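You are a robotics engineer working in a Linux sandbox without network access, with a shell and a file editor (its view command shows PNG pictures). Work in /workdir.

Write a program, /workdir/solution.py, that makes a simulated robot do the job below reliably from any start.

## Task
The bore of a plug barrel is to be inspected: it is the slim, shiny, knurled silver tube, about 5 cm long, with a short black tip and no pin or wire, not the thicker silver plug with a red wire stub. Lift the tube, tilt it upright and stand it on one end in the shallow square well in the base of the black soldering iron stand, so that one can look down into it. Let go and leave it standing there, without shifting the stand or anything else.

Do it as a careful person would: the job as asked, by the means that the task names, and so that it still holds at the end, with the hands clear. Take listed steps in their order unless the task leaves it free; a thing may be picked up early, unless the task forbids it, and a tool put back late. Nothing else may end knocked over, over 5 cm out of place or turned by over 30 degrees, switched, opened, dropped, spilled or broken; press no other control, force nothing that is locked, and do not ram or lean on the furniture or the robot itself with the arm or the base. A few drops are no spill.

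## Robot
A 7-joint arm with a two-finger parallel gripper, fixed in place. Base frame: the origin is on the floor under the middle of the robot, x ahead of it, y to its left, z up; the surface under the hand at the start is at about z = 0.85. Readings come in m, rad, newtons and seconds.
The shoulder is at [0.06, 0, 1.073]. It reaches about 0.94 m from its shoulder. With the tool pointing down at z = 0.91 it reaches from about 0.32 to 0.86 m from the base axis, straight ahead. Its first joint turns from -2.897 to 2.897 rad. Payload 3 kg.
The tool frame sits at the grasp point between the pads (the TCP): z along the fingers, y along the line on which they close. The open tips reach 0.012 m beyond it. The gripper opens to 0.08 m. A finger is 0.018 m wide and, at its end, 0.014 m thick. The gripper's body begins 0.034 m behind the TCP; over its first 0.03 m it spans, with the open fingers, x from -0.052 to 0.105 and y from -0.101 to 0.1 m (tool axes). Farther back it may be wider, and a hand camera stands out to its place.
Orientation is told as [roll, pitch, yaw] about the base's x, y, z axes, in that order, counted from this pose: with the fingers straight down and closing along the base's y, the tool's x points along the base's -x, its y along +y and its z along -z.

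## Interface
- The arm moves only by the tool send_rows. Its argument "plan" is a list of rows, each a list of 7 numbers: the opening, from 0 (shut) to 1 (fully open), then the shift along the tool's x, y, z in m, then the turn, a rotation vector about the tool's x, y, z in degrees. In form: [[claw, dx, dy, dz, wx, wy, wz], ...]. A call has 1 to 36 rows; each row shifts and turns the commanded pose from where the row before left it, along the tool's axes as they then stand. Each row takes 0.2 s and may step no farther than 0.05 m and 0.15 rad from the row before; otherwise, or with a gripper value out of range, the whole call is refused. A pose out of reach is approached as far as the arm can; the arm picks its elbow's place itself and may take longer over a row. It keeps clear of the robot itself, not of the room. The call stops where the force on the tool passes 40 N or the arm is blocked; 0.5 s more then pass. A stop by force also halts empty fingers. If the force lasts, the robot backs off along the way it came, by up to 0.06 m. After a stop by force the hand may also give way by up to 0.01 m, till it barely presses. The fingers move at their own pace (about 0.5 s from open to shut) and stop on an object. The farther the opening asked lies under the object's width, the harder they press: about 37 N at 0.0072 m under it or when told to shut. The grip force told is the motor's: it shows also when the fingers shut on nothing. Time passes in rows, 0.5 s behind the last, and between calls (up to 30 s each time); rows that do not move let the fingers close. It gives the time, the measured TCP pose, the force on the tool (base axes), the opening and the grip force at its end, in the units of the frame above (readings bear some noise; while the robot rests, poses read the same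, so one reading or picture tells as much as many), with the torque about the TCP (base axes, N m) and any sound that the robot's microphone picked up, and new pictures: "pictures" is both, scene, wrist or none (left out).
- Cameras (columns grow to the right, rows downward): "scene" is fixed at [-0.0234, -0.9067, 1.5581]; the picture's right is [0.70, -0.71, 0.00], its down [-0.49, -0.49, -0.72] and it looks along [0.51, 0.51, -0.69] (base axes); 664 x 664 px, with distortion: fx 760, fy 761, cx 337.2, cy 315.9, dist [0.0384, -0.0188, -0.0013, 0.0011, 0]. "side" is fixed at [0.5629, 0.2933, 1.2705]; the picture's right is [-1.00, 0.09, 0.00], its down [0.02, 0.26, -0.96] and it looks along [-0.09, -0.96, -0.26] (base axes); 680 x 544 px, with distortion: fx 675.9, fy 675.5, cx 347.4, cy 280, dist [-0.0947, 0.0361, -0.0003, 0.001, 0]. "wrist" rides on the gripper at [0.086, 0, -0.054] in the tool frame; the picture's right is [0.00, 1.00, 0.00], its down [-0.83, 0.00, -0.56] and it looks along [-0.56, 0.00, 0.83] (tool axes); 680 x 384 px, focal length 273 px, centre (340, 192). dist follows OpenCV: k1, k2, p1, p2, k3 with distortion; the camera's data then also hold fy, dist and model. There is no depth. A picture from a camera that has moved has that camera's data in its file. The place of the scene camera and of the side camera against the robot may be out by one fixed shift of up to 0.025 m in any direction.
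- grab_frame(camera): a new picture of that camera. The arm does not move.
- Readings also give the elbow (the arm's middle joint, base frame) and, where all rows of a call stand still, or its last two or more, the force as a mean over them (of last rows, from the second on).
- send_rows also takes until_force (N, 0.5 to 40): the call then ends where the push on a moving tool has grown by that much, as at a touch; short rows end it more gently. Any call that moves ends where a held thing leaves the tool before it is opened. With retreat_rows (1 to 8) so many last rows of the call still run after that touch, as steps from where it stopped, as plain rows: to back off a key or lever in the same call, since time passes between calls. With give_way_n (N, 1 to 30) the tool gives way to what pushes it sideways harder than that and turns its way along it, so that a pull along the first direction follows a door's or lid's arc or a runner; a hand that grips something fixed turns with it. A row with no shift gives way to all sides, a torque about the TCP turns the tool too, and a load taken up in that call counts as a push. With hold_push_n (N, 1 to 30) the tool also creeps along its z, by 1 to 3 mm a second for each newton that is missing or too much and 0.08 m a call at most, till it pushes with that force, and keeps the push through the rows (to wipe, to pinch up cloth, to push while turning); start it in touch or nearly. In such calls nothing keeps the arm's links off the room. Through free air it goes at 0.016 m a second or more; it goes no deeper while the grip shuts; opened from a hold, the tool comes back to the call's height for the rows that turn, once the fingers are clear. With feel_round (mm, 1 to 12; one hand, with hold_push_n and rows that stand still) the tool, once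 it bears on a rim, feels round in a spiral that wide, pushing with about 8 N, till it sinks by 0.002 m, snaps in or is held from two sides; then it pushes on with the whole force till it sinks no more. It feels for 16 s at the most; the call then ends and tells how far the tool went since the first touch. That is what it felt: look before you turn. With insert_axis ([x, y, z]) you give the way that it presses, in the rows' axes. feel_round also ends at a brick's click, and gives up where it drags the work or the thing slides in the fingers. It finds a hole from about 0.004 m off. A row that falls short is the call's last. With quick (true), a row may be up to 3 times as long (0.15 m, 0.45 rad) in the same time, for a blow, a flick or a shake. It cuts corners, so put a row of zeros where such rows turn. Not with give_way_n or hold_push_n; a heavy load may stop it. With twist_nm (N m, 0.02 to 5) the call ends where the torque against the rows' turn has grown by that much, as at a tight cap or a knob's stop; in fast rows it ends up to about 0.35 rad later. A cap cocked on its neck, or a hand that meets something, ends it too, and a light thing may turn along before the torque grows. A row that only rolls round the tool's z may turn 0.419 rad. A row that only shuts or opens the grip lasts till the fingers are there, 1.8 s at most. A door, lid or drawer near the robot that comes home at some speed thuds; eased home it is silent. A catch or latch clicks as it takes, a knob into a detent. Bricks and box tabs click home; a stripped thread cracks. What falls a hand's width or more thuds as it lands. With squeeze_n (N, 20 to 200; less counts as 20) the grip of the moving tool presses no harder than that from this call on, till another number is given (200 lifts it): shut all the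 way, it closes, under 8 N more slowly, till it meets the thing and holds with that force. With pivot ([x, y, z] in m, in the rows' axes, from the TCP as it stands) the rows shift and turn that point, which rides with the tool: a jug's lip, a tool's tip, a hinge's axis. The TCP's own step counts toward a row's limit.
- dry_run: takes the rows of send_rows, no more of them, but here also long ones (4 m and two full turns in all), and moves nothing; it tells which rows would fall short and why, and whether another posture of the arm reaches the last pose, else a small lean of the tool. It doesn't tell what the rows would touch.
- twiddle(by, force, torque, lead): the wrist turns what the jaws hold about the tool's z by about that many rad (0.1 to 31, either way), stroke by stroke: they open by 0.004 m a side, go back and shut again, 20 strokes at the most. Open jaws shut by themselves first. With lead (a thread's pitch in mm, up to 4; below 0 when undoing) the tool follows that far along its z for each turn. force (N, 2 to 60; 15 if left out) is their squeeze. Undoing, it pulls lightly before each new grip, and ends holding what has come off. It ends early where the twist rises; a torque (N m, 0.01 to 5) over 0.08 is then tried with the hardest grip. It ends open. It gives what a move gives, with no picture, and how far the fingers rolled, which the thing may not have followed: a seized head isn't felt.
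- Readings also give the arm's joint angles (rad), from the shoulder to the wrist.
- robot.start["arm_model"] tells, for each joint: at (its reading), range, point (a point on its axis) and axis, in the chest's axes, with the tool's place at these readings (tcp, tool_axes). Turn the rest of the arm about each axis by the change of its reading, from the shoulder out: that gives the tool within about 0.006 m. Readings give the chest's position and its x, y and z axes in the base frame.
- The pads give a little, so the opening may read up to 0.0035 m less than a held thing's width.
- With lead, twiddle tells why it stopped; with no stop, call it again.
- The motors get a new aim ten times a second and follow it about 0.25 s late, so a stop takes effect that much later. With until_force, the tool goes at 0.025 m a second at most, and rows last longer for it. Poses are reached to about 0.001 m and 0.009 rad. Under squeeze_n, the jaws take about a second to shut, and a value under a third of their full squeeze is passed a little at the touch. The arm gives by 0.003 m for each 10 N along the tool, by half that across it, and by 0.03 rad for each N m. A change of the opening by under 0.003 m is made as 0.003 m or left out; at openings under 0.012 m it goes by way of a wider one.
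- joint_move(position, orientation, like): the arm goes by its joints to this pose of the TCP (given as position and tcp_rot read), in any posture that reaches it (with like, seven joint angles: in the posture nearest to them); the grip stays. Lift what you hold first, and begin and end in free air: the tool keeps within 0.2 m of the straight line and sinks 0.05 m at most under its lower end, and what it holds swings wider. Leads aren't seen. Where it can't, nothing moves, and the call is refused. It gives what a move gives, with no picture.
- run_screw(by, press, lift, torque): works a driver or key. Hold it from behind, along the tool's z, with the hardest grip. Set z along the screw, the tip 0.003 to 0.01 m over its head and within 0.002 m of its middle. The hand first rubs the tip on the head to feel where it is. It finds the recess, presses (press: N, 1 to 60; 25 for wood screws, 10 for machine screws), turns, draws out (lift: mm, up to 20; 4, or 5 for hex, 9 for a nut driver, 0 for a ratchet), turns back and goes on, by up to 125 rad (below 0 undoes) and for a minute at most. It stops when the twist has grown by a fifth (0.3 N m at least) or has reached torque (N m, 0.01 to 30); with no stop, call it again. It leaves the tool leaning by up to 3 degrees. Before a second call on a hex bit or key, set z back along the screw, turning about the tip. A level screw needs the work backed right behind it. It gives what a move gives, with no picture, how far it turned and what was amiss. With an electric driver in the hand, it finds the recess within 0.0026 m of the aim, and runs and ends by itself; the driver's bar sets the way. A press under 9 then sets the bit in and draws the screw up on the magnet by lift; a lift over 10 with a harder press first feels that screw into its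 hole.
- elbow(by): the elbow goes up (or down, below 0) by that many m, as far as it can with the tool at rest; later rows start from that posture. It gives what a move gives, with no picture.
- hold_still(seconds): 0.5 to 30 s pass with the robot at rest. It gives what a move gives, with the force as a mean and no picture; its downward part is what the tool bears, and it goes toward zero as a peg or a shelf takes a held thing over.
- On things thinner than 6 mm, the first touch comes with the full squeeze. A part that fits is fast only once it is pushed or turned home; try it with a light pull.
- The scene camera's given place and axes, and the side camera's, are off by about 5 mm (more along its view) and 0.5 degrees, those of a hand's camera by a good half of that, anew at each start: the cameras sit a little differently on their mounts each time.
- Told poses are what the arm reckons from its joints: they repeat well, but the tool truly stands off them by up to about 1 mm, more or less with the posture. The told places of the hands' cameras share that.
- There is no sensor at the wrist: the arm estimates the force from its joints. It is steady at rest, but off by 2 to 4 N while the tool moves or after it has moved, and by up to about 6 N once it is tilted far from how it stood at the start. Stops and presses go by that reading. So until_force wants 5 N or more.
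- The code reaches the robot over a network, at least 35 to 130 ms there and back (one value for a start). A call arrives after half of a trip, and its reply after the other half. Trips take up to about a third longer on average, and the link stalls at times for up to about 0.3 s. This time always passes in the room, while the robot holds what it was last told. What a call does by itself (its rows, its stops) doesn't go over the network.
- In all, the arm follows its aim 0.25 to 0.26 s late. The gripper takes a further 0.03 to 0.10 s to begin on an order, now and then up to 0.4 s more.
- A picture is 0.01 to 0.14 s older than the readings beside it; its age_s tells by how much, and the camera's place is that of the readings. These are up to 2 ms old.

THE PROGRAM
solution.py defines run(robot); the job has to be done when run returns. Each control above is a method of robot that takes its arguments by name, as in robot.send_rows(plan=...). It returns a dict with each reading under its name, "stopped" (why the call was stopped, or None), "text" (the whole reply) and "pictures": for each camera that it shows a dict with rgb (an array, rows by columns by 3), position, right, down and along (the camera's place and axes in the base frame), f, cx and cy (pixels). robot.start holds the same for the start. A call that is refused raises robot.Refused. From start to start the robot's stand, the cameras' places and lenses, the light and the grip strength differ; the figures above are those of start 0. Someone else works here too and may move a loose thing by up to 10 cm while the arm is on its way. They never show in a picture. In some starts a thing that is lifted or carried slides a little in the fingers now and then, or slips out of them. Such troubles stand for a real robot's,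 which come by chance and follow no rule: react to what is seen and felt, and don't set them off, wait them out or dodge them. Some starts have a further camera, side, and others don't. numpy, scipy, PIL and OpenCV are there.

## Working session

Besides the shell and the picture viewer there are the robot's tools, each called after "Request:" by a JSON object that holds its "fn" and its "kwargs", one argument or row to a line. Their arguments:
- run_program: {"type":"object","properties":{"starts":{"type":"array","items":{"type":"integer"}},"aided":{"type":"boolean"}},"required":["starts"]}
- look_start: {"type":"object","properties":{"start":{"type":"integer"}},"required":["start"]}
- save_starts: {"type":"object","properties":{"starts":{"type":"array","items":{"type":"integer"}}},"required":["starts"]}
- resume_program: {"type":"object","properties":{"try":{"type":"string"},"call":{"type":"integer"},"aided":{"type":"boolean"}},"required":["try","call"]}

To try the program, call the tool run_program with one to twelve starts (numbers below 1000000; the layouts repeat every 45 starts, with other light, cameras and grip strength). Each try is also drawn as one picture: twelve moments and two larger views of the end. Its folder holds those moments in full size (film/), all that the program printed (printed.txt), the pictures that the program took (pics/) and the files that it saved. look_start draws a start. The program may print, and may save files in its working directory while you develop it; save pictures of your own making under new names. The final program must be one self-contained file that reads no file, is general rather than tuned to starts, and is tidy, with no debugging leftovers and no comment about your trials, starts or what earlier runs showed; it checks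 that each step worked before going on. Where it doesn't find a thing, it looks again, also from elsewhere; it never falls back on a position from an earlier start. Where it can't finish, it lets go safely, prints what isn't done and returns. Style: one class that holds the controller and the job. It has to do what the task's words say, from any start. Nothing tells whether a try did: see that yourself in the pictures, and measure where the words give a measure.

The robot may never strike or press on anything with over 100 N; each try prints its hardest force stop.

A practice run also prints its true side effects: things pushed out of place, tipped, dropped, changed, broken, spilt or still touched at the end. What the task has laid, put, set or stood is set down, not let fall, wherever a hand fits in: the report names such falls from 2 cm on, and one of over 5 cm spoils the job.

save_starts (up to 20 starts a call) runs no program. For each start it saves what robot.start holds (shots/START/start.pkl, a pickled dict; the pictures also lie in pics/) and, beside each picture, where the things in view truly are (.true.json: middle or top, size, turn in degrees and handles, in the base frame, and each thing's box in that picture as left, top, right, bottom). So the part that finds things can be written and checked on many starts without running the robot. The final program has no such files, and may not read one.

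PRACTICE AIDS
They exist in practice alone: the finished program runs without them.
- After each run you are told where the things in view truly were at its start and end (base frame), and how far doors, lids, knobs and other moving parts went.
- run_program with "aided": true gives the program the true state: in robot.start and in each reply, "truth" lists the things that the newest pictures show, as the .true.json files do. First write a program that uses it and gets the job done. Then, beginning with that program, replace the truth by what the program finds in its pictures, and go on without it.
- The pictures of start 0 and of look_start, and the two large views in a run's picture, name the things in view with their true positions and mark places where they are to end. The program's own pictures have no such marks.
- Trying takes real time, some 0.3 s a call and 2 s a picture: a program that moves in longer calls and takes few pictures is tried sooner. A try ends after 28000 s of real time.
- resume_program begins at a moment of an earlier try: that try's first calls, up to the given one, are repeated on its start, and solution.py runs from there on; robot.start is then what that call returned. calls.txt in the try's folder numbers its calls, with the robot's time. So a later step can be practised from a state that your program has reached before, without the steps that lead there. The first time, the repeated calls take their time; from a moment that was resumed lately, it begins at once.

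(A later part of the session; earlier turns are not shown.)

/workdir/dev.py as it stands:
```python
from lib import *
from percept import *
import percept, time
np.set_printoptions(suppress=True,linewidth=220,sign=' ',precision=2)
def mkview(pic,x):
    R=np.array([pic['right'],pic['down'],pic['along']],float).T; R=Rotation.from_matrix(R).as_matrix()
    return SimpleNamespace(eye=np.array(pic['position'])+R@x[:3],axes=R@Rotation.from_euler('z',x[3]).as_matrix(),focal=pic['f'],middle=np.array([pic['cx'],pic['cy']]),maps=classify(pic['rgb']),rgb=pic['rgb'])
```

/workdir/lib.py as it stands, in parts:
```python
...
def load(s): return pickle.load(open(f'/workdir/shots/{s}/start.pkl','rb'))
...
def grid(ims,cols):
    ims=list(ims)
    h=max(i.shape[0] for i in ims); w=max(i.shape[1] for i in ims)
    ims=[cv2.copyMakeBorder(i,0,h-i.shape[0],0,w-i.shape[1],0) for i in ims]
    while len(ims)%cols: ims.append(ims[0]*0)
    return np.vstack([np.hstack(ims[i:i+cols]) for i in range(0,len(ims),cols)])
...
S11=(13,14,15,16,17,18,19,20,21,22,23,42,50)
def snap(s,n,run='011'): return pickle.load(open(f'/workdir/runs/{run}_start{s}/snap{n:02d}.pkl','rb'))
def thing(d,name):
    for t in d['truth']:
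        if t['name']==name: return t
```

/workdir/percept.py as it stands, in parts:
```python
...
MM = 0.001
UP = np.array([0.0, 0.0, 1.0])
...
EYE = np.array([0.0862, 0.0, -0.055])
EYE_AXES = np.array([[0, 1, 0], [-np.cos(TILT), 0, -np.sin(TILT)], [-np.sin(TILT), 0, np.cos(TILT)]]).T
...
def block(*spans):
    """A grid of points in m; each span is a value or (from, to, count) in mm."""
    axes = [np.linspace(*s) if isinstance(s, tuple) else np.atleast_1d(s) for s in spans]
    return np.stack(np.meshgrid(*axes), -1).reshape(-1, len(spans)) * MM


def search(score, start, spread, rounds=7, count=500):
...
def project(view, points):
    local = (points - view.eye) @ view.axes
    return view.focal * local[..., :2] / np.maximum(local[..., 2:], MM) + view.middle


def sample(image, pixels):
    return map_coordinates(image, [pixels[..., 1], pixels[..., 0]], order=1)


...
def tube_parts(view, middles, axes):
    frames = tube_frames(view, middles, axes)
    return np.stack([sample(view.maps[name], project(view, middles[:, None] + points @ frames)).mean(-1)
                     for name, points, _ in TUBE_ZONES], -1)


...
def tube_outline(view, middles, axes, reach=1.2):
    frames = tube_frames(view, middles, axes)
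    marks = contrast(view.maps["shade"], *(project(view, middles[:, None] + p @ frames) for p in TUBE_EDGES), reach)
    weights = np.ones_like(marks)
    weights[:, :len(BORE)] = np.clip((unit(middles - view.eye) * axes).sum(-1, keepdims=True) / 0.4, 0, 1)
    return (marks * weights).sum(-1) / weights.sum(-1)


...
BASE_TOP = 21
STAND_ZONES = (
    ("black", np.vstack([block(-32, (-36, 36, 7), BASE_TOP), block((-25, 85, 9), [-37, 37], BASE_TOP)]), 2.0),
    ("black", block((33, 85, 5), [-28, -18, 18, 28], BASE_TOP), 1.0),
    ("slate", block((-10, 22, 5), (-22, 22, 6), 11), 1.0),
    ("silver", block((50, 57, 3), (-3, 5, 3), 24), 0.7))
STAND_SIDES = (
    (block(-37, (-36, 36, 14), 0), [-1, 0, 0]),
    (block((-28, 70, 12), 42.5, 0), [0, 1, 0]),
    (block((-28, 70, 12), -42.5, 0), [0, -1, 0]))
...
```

View /workdir/v/a.png

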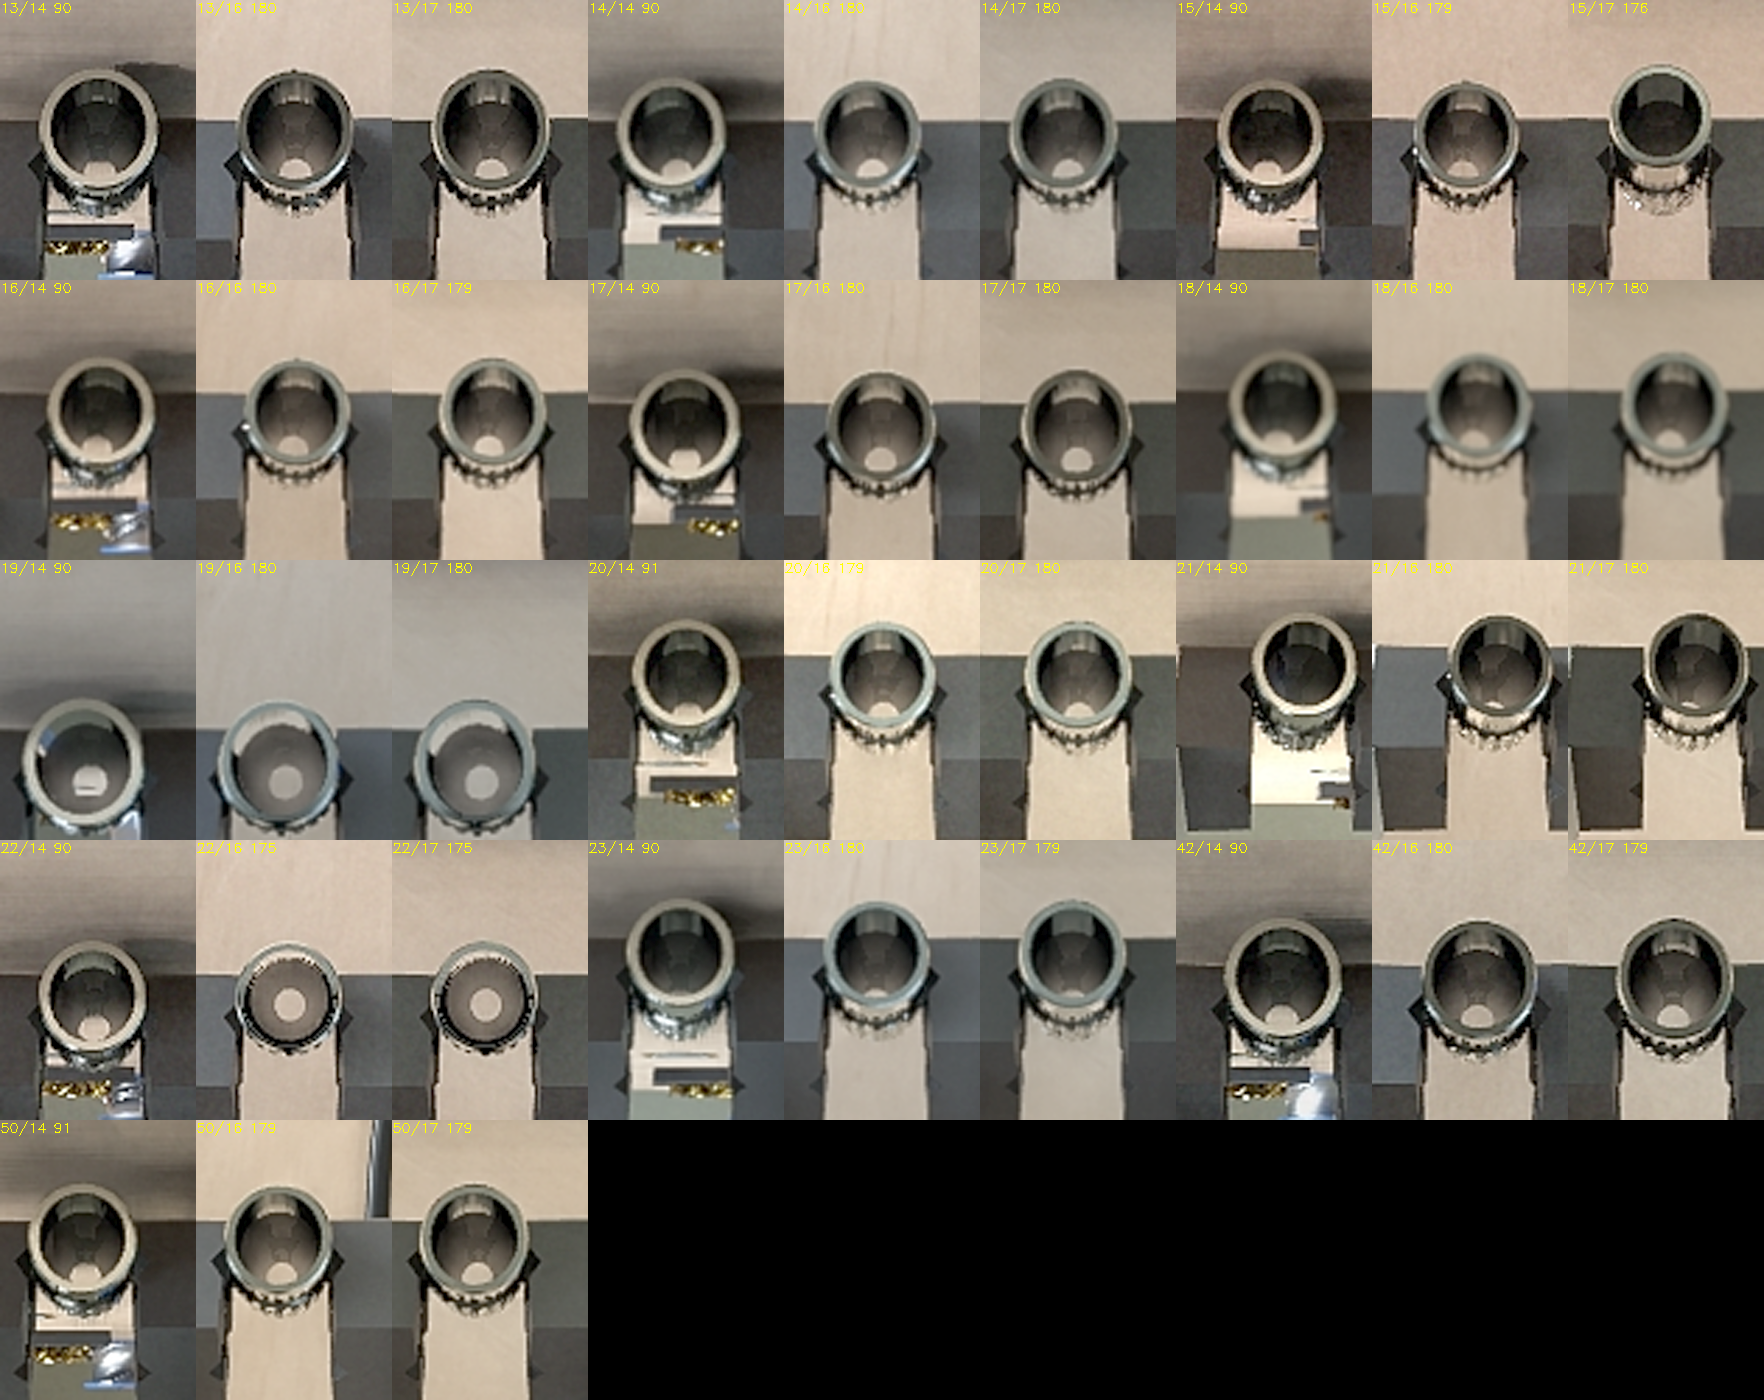

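```bash
cd /workdir && python3 - <<'E'
s=open('percept.py').read()
s=s.replace('''np.vstack([block(-32, (-36, 36, 7), BASE_TOP), block((-25, 85, 9), [-37, 37], BASE_TOP)]), 2.0),
    ("black", block((33, 85, 5)''','''np.vstack([block(-28, (-36, 36, 7), BASE_TOP), block((-20, 90, 9), [-37, 37], BASE_TOP)]), 2.0),
    ("black", block((38, 90, 5)''')
s=s.replace('block((-10, 22, 5), (-22, 22, 6), 11)','block((-4, 24, 5), (-22, 22, 6), 11)').replace('block((50, 57, 3), (-3, 5, 3), 24)','block((50, 60, 3), (-4, 6, 3), 24)')
s=s.replace('block(-37, (-36, 36, 14), 0)','block(-31, (-36, 36, 14), 0)').replace('(-28, 70, 12)','(-22, 76, 12)')
s+='''

TUBE_RINGS = np.array([[-23.8, 6.1], [-11, 6.6], [8, 6.6], [23.8, 4.7]]) * MM


def fit_held(view, middle, axis, across, hole=2.2, dbg=False):
    """Finds how far the tube has slid and turned between the pads, from what it hides of the bench."""
    normal = np.cross(axis, across)
    mouth = middle + TUBE_RINGS[0, 0] * axis
    patch = mouth + block((-22, 22, 111), (-3, 3, 15)).reshape(15, 111, 2) @ np.array([normal, across])
    pixels = project(view, patch)
    colour = np.log(np.stack([sample(view.rgb[..., k].astype(float), pixels) for k in range(3)], -1) + 8)
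    ends = np.median(colour[:, :8], (0, 1)), np.median(colour[:, -8:], (0, 1))
    off = colour - np.linspace(*ends, 111)
    plain = np.exp(-(off.mean(-1) / 0.15) ** 2 - ((off[..., 1] - off[..., 0]) / 0.06) ** 2)
    rays = (patch - view.eye).reshape(-1, 3) @ np.array([axis, normal, across]).T
    eye = np.array([axis, normal, across]) @ (view.eye - mouth)

    def free(x):
        along = TUBE_RINGS[:, 0] - TUBE_RINGS[0, 0]
        hits = eye[1:] + rays[:, None, 1:] / rays[:, None, :1] * (along - eye[0])[:, None]
        centre = x[:, None, None, 0] + np.tan(np.radians(x[:, 1]))[:, None, None] * along
        apart = np.hypot(hits[..., 0] - centre, hits[..., 1])
        outside = (apart - TUBE_RINGS[:, 1]).min(-1)
        inside = np.minimum(4.8 * MM - apart[..., 0], hole * MM - apart[..., -1])
        return 0.5 + 0.5 * np.tanh(np.maximum(outside, inside) / (0.3 * MM))

    weight = plain.ravel() - 0.65
    x, m = search(lambda x: free(x) @ weight, [0, 0], [2 * MM, 5], 5, 250)
    if dbg: return x, m / np.maximum(weight, 0).sum(), plain, free(x[None]).reshape(15, 111), np.exp(colour) - 8
    return x, m
'''
open('percept.py','w').write(s)
E
cat > t.py <<'E'
from dev import *
from cal import pose
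M=pickle.load(open('mount.pkl','rb')); ims=[]
for s in S11:
    o=f'{s:2}'
    for n in (16,17):
        d=snap(s,n); v=mkview(d['pic'],M[s]); c=d['pic']; b=thing(d,'knurled plug barrel')
        R=np.array([c['right'],c['down'],c['along']]).T@EYE_AXES.T; p=c['position']-R@EYE
        x,m,pl,fr,col=fit_held(v,p+R@[-3*MM,0,12.3*MM],R@[-np.cos(np.pi/6),0,0.5],R[:,1],dbg=True)
        o+=' | %5.1f %5.1f %.2f  true %d'%(x[0]/MM,x[1],m,180-b['tilt'])
        ims.append(cv2.resize(np.hstack([np.uint8(col[...,::-1].transpose(1,0,2))]+[cv2.cvtColor(np.uint8(255*a.T),cv2.COLOR_GRAY2BGR) for a in (pl,fr)]),None,fx=3,fy=3,interpolation=0))
    print(o)
cv2.imwrite('v/a.png',grid(ims,13))
E
time python3 t.py
```

```text
13 |  -0.8   0.3 0.98  true 0 |  -5.9  20.3 -4.43  true 0
14 |  -0.4   0.1 0.97  true 0 | -13.2  27.6 0.09  true 0
15 |  -0.2   0.9 0.98  true 1 | -12.3  23.2 0.70  true 4
16 |   0.3   0.1 0.98  true 0 | -10.0  19.0 0.34  true 1
17 |   0.6   0.5 0.98  true 0 | -13.4  26.9 0.36  true 0
18 |   0.0   0.1 0.98  true 0 |  -6.4  19.6 -3.35  true 0
19 | -11.3  35.5 -3.55  true 0 | -11.3  35.6 -3.38  true 0
20 |   0.7  -0.8 0.97  true 1 |  -6.7  19.1 -3.72  true 0
21 |   0.9   0.6 0.98  true 0 |  -5.7  20.7 -4.47  true 0
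22 |   0.5  -5.3 0.98  true 5 | -12.2  25.2 0.87  true 5
23 |   0.3   0.9 0.98  true 0 |  -5.8  20.5 -3.93  true 1
42 |  -0.5   0.5 0.98  true 0 |  -6.3  20.2 -3.85  true 1
50 |   0.6  -1.4 0.98  true 1 |  -7.1  20.1 -3.80  true 1
real	0m6.120s
user	0m5.941s
sys	0m0.348s
```

View /workdir/v/a.png

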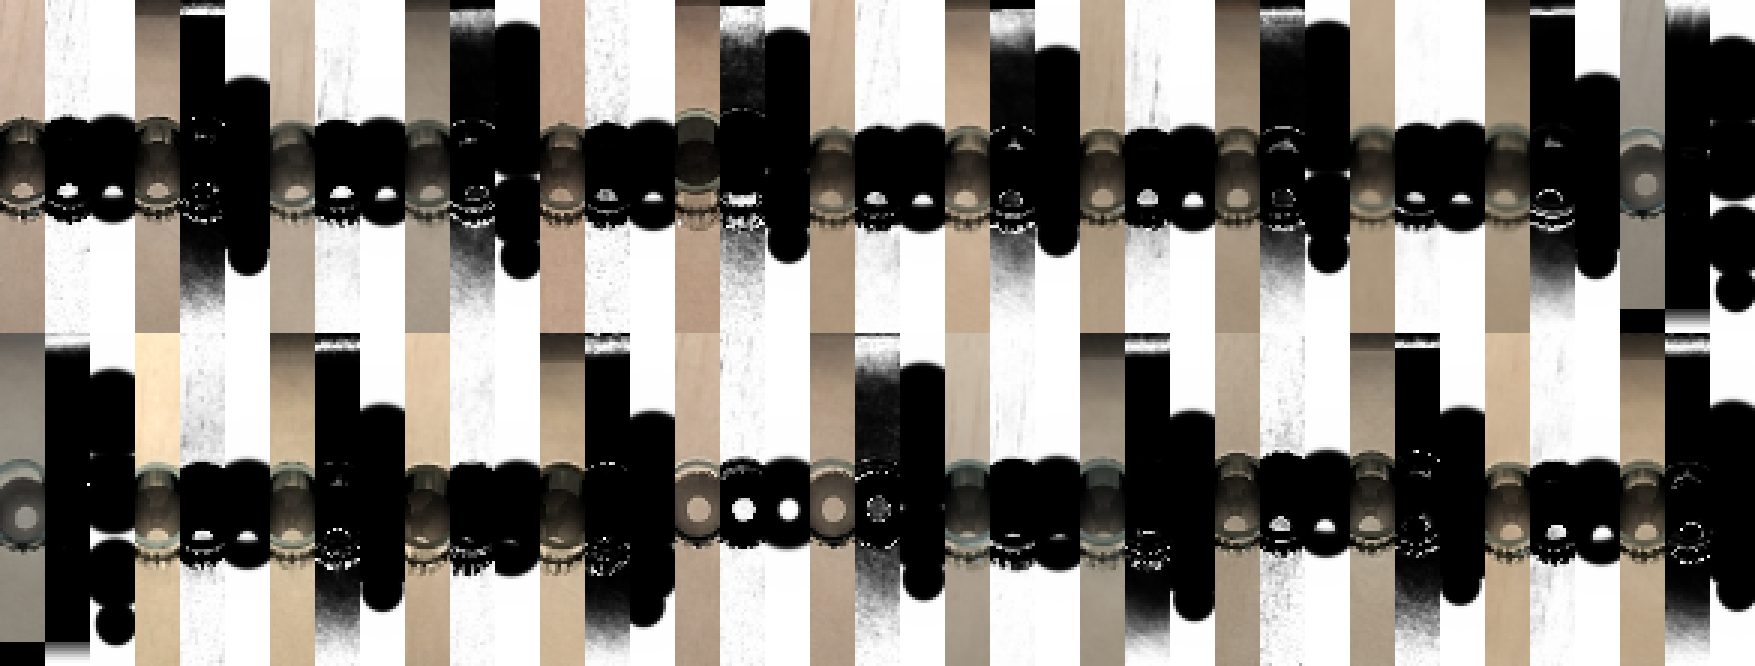

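```bash
cd /workdir && python3 - <<'E'
s=open('percept.py').read()
s=s.replace("block((-22, 22, 111), (-3, 3, 15)).reshape(15, 111, 2)","block((-13, 17, 76), (-3, 3, 15)).reshape(15, 76, 2)")
s=s.replace("    pixels = project(view, patch)\n","    pixels = np.minimum(project(view, patch), 2 * view.middle - 1)\n")
s=s.replace("np.median(colour[:, :8], (0, 1)), np.median(colour[:, -8:], (0, 1))","np.median(colour[:, :5], (0, 1)), np.median(colour[:, -5:], (0, 1))").replace("np.linspace(*ends, 111)","np.linspace(*ends, 76)").replace("reshape(15, 111)","reshape(15, 76)")
s=s.replace("[[-23.8, 6.1], [-11, 6.6], [8, 6.6], [23.8, 4.7]]","[[-23.8, 6.1], [-11, 6.6], [8, 6.6], [23.8, 4.7]]").replace("hole=2.2","hole=2.5")
open('percept.py','w').write(s)
E
time python3 t.py; ls runs/007_start1 | head -40; head -30 runs/007_start1/printed.txt
```

```text
13 |  -0.8   0.4 0.96  true 0 |  -1.0   0.7 0.97  true 0
14 |  -0.4   0.3 0.96  true 0 |  -0.6   0.8 0.97  true 0
15 |  -0.3   1.0 0.95  true 1 |  -1.9   4.1 0.97  true 4
16 |   0.3   0.3 0.96  true 0 |   0.1   1.0 0.97  true 1
17 |   0.5   0.5 0.96  true 0 |   0.3   0.9 0.96  true 0
18 |   0.0   0.3 0.96  true 0 |  -0.1   0.4 0.97  true 0
19 |   0.8  -0.4 0.94  true 0 |   0.7  -0.2 0.95  true 0
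20 |   0.6  -0.4 0.95  true 1 |   0.5  -0.1 0.96  true 0
21 |   0.9   0.6 0.96  true 0 |   0.7   1.0 0.97  true 0
22 |   0.5  -5.3 0.96  true 5 |   0.4  -5.2 0.95  true 5
23 |   0.3   1.0 0.96  true 0 |   0.0   1.4 0.96  true 1
42 |  -0.5   0.4 0.96  true 0 |  -0.8   1.5 0.96  true 1
50 |   0.5  -1.1 0.96  true 1 |   0.2  -0.2 0.97  true 1
calls.txt
film
film.png
pics
printed.txt
snap00.pkl
snap01.pkl
snap02.pkl
snap03.pkl
snap04.pkl
snap05.pkl
snap06.pkl
snap07.pkl
snap08.pkl
snap09.pkl
snap10.pkl
snap11.pkl
snap12.pkl
snap13.pkl
snap14.pkl
snap15.pkl
snap16.pkl
snap17.pkl
snap18.pkl
snap19.pkl
snap20.pkl
snap21.pkl
snap22.pkl
snap23.pkl
solution.py
go [ 0.6655 -0.445   1.    ] err [-0.6 -0.2  0.4] [-0.13 -0.1  -0.02] None q [-0.22, 0.845, -0.679, 1.145, 0.506, 1.311, -0.714] F [2.3, -0.3, 0.7] w 0.0799 t 2.6
high 0 {'name': 'knurled plug barrel', 'centre': [0.715, -0.452, 0.857], 'size': [0.014, 0.014, 0.048], 'yaw': 86.0, 'tilt': 90, 'foot_top_z': [0.85, 0.864]} in hand [-50.3   0.5 143.5]
grip 0.0211 0.0 [2.2, -2.7, 0.5] None
go [ 0.6982 -0.4496  0.91  ] err [ 0.2 -0.3  0.2] [0.02 0.11 0.09] None q [-0.283, 1.063, -0.634, 0.969, 0.574, 1.264, -0.682] F [-0.8, -1.0, 1.2] w 0.0211 t 5.0
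hover 1 {'name': 'knurled plug barrel', 'centre': [0.715, -0.452, 0.857], 'size': [0.014, 0.014, 0.048], 'yaw': 86.0, 'tilt': 90, 'foot_top_z': [0.85, 0.864]} in hand [-16.8   0.2  53.2]
go [ 0.6982 -0.4496  0.865 ] err [ 0.2 -0.5 -0.3] [0.   0.   0.09] None q [-0.291, 1.117, -0.606, 0.984, 0.585, 1.19, -0.689] F [1.5, -0.1, 1.2] w 0.0211 t 7.6
down 2 {'name': 'knurled plug barrel', 'centre': [0.715, -0.452, 0.857], 'size': [0.014, 0.014, 0.048], 'yaw': 130.0, 'tilt': 90, 'foot_top_z': [0.85, 0.864]} in hand [-16.7   0.4   7.7]
grip 0.0126 42.7 [1.8, -0.2, 1.9] None
shut 3 {'name': 'knurled plug barrel', 'centre': [0.714, -0.453, 0.857], 'size': [0.014, 0.014, 0.048], 'yaw': -93.0, 'tilt': 90, 'foot_top_z': [0.85, 0.864]} in hand [-15.8  -0.7   7.7]
go [ 0.6982 -0.4496  0.925 ] err [-0.1  0.3 -0.3] [ 0.    0.   -0.42] None q [-0.288, 1.037, -0.62, 0.972, 0.55, 1.276, -0.667] F [1.6, -1.2, -1.2] w 0.0126 t 10.2
lifted 4 {'name': 'knurled plug barrel', 'centre': [0.714, -0.452, 0.917], 'size': [0.014, 0.014, 0.048], 'yaw': -91.0, 'tilt': 90, 'foot_top_z': [0.91, 0.924]} in hand [-16.1  -0.3   7.7]
go [ 0.3197 -0.4273  0.925 ] err [-0.1 -0.7  0.3] [-0.16  0.    0.35] None q [0.393, 0.599, -1.431, 2.332, 0.798, 0.892, 0.801] F [2.2, -0.5, 0.7] w 0.0122 t 14.6
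carried 5 {'name': 'knurled plug barrel', 'centre': [0.308, -0.439, 0.916], 'size': [0.014, 0.014, 0.048], 'yaw': 31.0, 'tilt': 90, 'foot_top_z': [0.909, 0.923]} in hand [-16.   -0.1   9.3]
go [ 0.3197 -0.4273  0.875 ] err [-0.1 -0.5 -0.1] [ 0.    0.   -0.17] None q [0.248, 0.637, -1.243, 2.334, 0.899, 0.803, 0.75] F [1.3, -0.8, 1.2] w 0.0122 t 15.6
go [ 0.3197 -0.4273  0.857 ] err [ 0.2 -0.3  9.3] [ 0.    0.   -0.06] stopped in row 7: the force on the tool changed by as much as was asked; the commanded pose now lies on the row's line, as far along as the tool got q [0.225, 0.646, -1.211, 2.332, 0.916, 0.789, 0.74] F [0.9, -0.2, 1.7] w 0.0122 t 17.6
laid 6 {'name': 'knurled plug barrel', 'centre': [0.308, -0.439, 0.857], 'size': [0.014, 0.014, 0.048], 'yaw': 34.0, 'tilt': 91, 'foot_top_z': [0.85, 0.864]} in hand [-16.5   0.2   9.3]
grip 0.0265 0.0 [0.9, -0.4, 1.0] None
open 7 {'name': 'knurled plug barrel', 'centre': [0.308, -0.439, 0.857], 'size': [0.014, 0.014, 0.048], 'yaw': 43.0, 'tilt': 90, 'foot_top_z': [0.85, 0.864]} in hand [-16.5   0.2   9.3]
go [ 0.3197 -0.4273  0.905 ] err [-0.5  0.6 -1.2] [-0.08 -0.08 -0.06] None q [0.333, 0.593, -1.349, 2.342, 0.822, 0.84, 0.796] F [3.4, -1.8, -0.2] w 0.0265 t 19.4
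up 8 {'name': 'knurled plug barrel', 'centre': [0.308, -0.439, 0.857], 'size': [0.014, 0.014, 0.048], 'yaw': 43.0, 'tilt': 90, 'foot_top_z': [0.85, 0.864]} in hand [-16.6   1.2  46.8]
go [ 0.3219 -0.4252  0.9065] err [ 0.7 -0.8  1. ] [0.29 0.14 0.01] None q [0.553, 0.932, -1.393, 2.389, 0.702, 0.696, 1.051] F [3.2, -3.6, 0.5] w 0.0265 t 21.0
tilted 9 {'name': 'knurled plug barrel', 'centre': [0.308, -0.439, 0.857], 'size': [0.014, 0.014, 0.048], 'yaw': 43.0, 'tilt': 90, 'foot_top_z': [0.85, 0.864]} in hand [ 6.4 -0.3 53.8]
go [ 0.3219 -0.4252  0.8665] err [-0.2 -0.8  2.6] [-0.12 -0.24  0.08] stopped in row 9: the force on the tool changed by as much as was asked; the commanded pose now lies on the row's line, as far along as the tool got q [0.482, 0.946, -1.274, 2.388, 0.761, 0.609, 1.052] F [1.7, -1.7, 3.3] w 0.0265 t 23.7
down 10 {'name': 'knurled plug barrel', 'centre': [0.308, -0.439, 0.857], 'size': [0.014, 0.014, 0.048], 'yaw': 43.0, 'tilt': 90, 'foot_top_z': [0.85, 0.864]} in hand [-11.   -0.   19.5]
grip 0.0109 42.7 [1.3, -0.4, 5.4] None
shut 11 {'name': 'knurled plug barrel', 'centre': [0.308, -0.438, 0.857], 'size': [0.014, 0.014, 0.048], 'yaw': 146.0, 'tilt': 89, 'foot_top_z': [0.85, 0.864]} in hand [-10.4  -0.4  19.9]
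go [ 0.3219 -0.4252  0.9465] err [ 0.   0.9 -1.6] [0.02 0.2  0.15] None q [0.623, 0.92, -1.504, 2.391, 0.639, 0.764, 1.058] F [1.8, -2.3, -0.5] w 0.0105 t 26.1
lifted 12 {'name': 'knurled plug barrel', 'centre': [0.308, -0.437, 0.932], 'size': [0.014, 0.014, 0.048], 'yaw': 147.0, 'tilt': 89, 'foot_top_z': [0.925, 0.94]} in hand [-10.5  -0.3  20.3]
go [ 0.3219 -0.4252  0.9465] err [-0.2 -0.8  0.6] [ 0.17 -0.38  0.03] None q [-0.511, 0.565, -0.927, 2.018, 1.152, 1.82, 0.457] F [3.2, -0.4, 1.0] w 0.0105 t 29.7
upright 13 {'name': 'knurled plug barrel', 'centre': [0.331, -0.417, 0.929], 'size': [0.014, 0.014, 0.048], 'yaw': 46.0, 'tilt': 179, 'foot_top_z': [0.905, 0.953]} in hand [-10.   -0.2  19.9]
real	0m4.829s
user	0m4.678s
sys	0m0.316s
```

View /workdir/v/a.png

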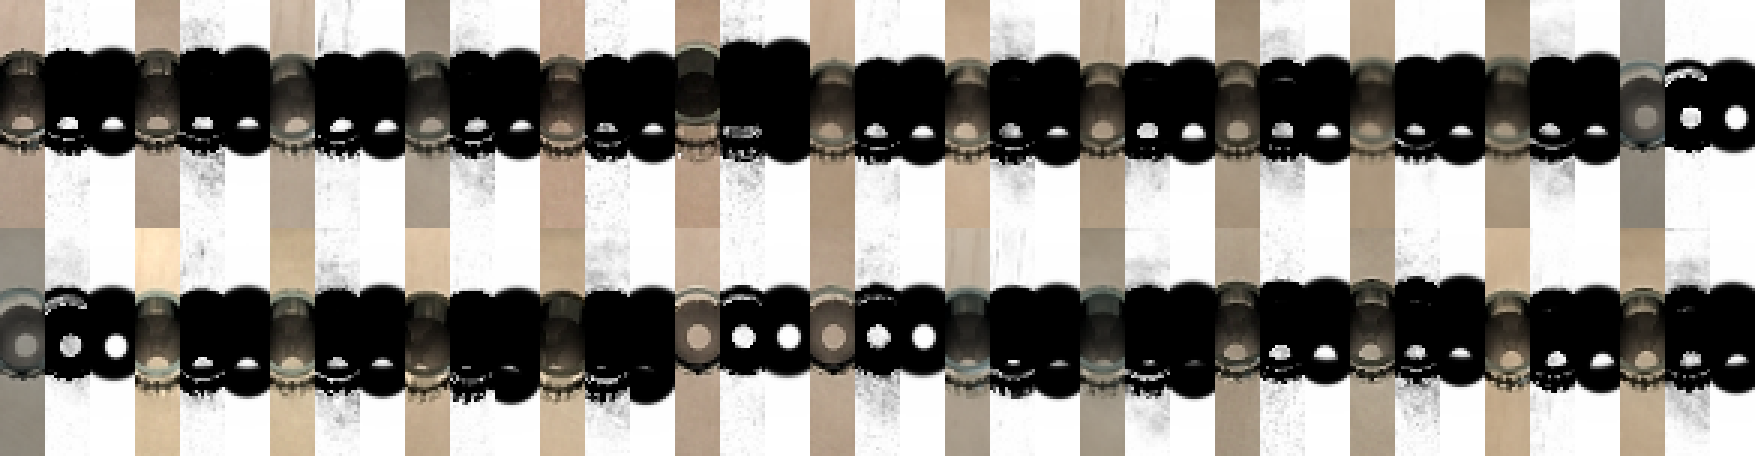

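```bash
cd /workdir && cat > t.py <<'E'
from dev import *
M=pickle.load(open('mount.pkl','rb')); ims=[]
for s in (13,15,16,19,20,21,22,42):
    v=mkview(snap(s,4)['pic'],M[s])
    ims.append(cv2.resize(np.hstack([v.rgb[...,::-1],cv2.cvtColor(np.uint8(255*v.maps['wood']),cv2.COLOR_GRAY2BGR)]),None,fx=.6,fy=.6,interpolation=cv2.INTER_AREA))
cv2.imwrite('v/a.png',grid(ims,2))
for s in S11:
    w=thing(snap(s,3),'iron stand sponge well'); o=f'{s:2}'
    for n in (3,17,21,22):
        d=snap(s,n); v=mkview(d['pic'],M[s])
        st=lambda x:(np.column_stack([x,np.full(len(x),0.885)]),-UP+0*x[:,:1])
        g=block((-25,25,51),(-25,25,51))+w['top'][:2]
        sc=tube_outline(v,*st(g))*tube_parts(v,*st(g))[:,0]; x=g[sc.argmax()]
        b=thing(d,'knurled plug barrel'); o+=' | %.2f %.2f %.2f'%(sc.max(),tube_outline(v,*st(x[None]))[0],tube_parts(v,*st(x[None]))[0,0])+(f' {(x-b["centre"][:2])/MM}' if n>20 else '')
    print(o)
E
time python3 t.py
```

```text
13 | 0.03 0.14 0.26 | 0.03 0.09 0.40 | 0.11 0.41 0.26 [ 1. -1.] | 0.20 0.52 0.39 [ 2. -1.]
14 | 0.03 0.10 0.37 | 0.04 0.10 0.44 | 0.16 0.45 0.35 [ 1.  0.] | 0.20 0.45 0.44 [ 1.  0.]
15 | 0.03 0.11 0.28 | 0.04 0.11 0.33 | 0.14 0.47 0.30 [ 2.  0.] | 0.18 0.39 0.46 [ 1. -1.]
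16 | 0.03 0.10 0.30 | 0.04 0.10 0.43 | 0.19 0.49 0.39 [ 2.  0.] | 0.20 0.45 0.46 [ 2.  0.]
17 | 0.03 0.08 0.36 | 0.04 0.09 0.45 | 0.14 0.29 0.49 [ 1. -1.] | 0.21 0.44 0.49 [ 2. -2.]
18 | 0.04 0.10 0.36 | 0.05 0.09 0.51 | 0.11 0.38 0.28 [ 1.  1.] | 0.17 0.36 0.48 [ 2.  2.]
19 | 0.03 0.11 0.28 | 0.04 0.10 0.45 | 0.14 0.45 0.32 [ 1.  1.] | 0.23 0.46 0.49 [ 1.  1.]
20 | 0.03 0.10 0.30 | 0.04 0.09 0.49 | 0.14 0.42 0.33 [ 1.  1.] | 0.21 0.44 0.49 [ 2.  1.]
21 | 0.03 0.09 0.36 | 0.05 0.12 0.39 | 0.14 0.35 0.40 [ 0. -1.] | 0.21 0.48 0.43 [ 0. -2.]
22 | 0.03 0.13 0.26 | 0.04 0.12 0.39 | 0.12 0.50 0.25 [ 1. -1.] | 0.19 0.44 0.43 [ 0. -1.]
23 | 0.04 0.11 0.33 | 0.04 0.10 0.43 | 0.14 0.46 0.31 [ 2.  0.] | 0.20 0.44 0.47 [ 2.  0.]
42 | 0.03 0.11 0.26 | 0.04 0.09 0.38 | 0.12 0.35 0.36 [ 0.  1.] | 0.21 0.49 0.42 [ 0.  0.]
50 | 0.03 0.12 0.26 | 0.04 0.10 0.36 | 0.16 0.47 0.34 [ 0.  0.] | 0.19 0.53 0.35 [ 1.  0.]
real	0m3.826s
user	0m3.749s
sys	0m0.166s
```

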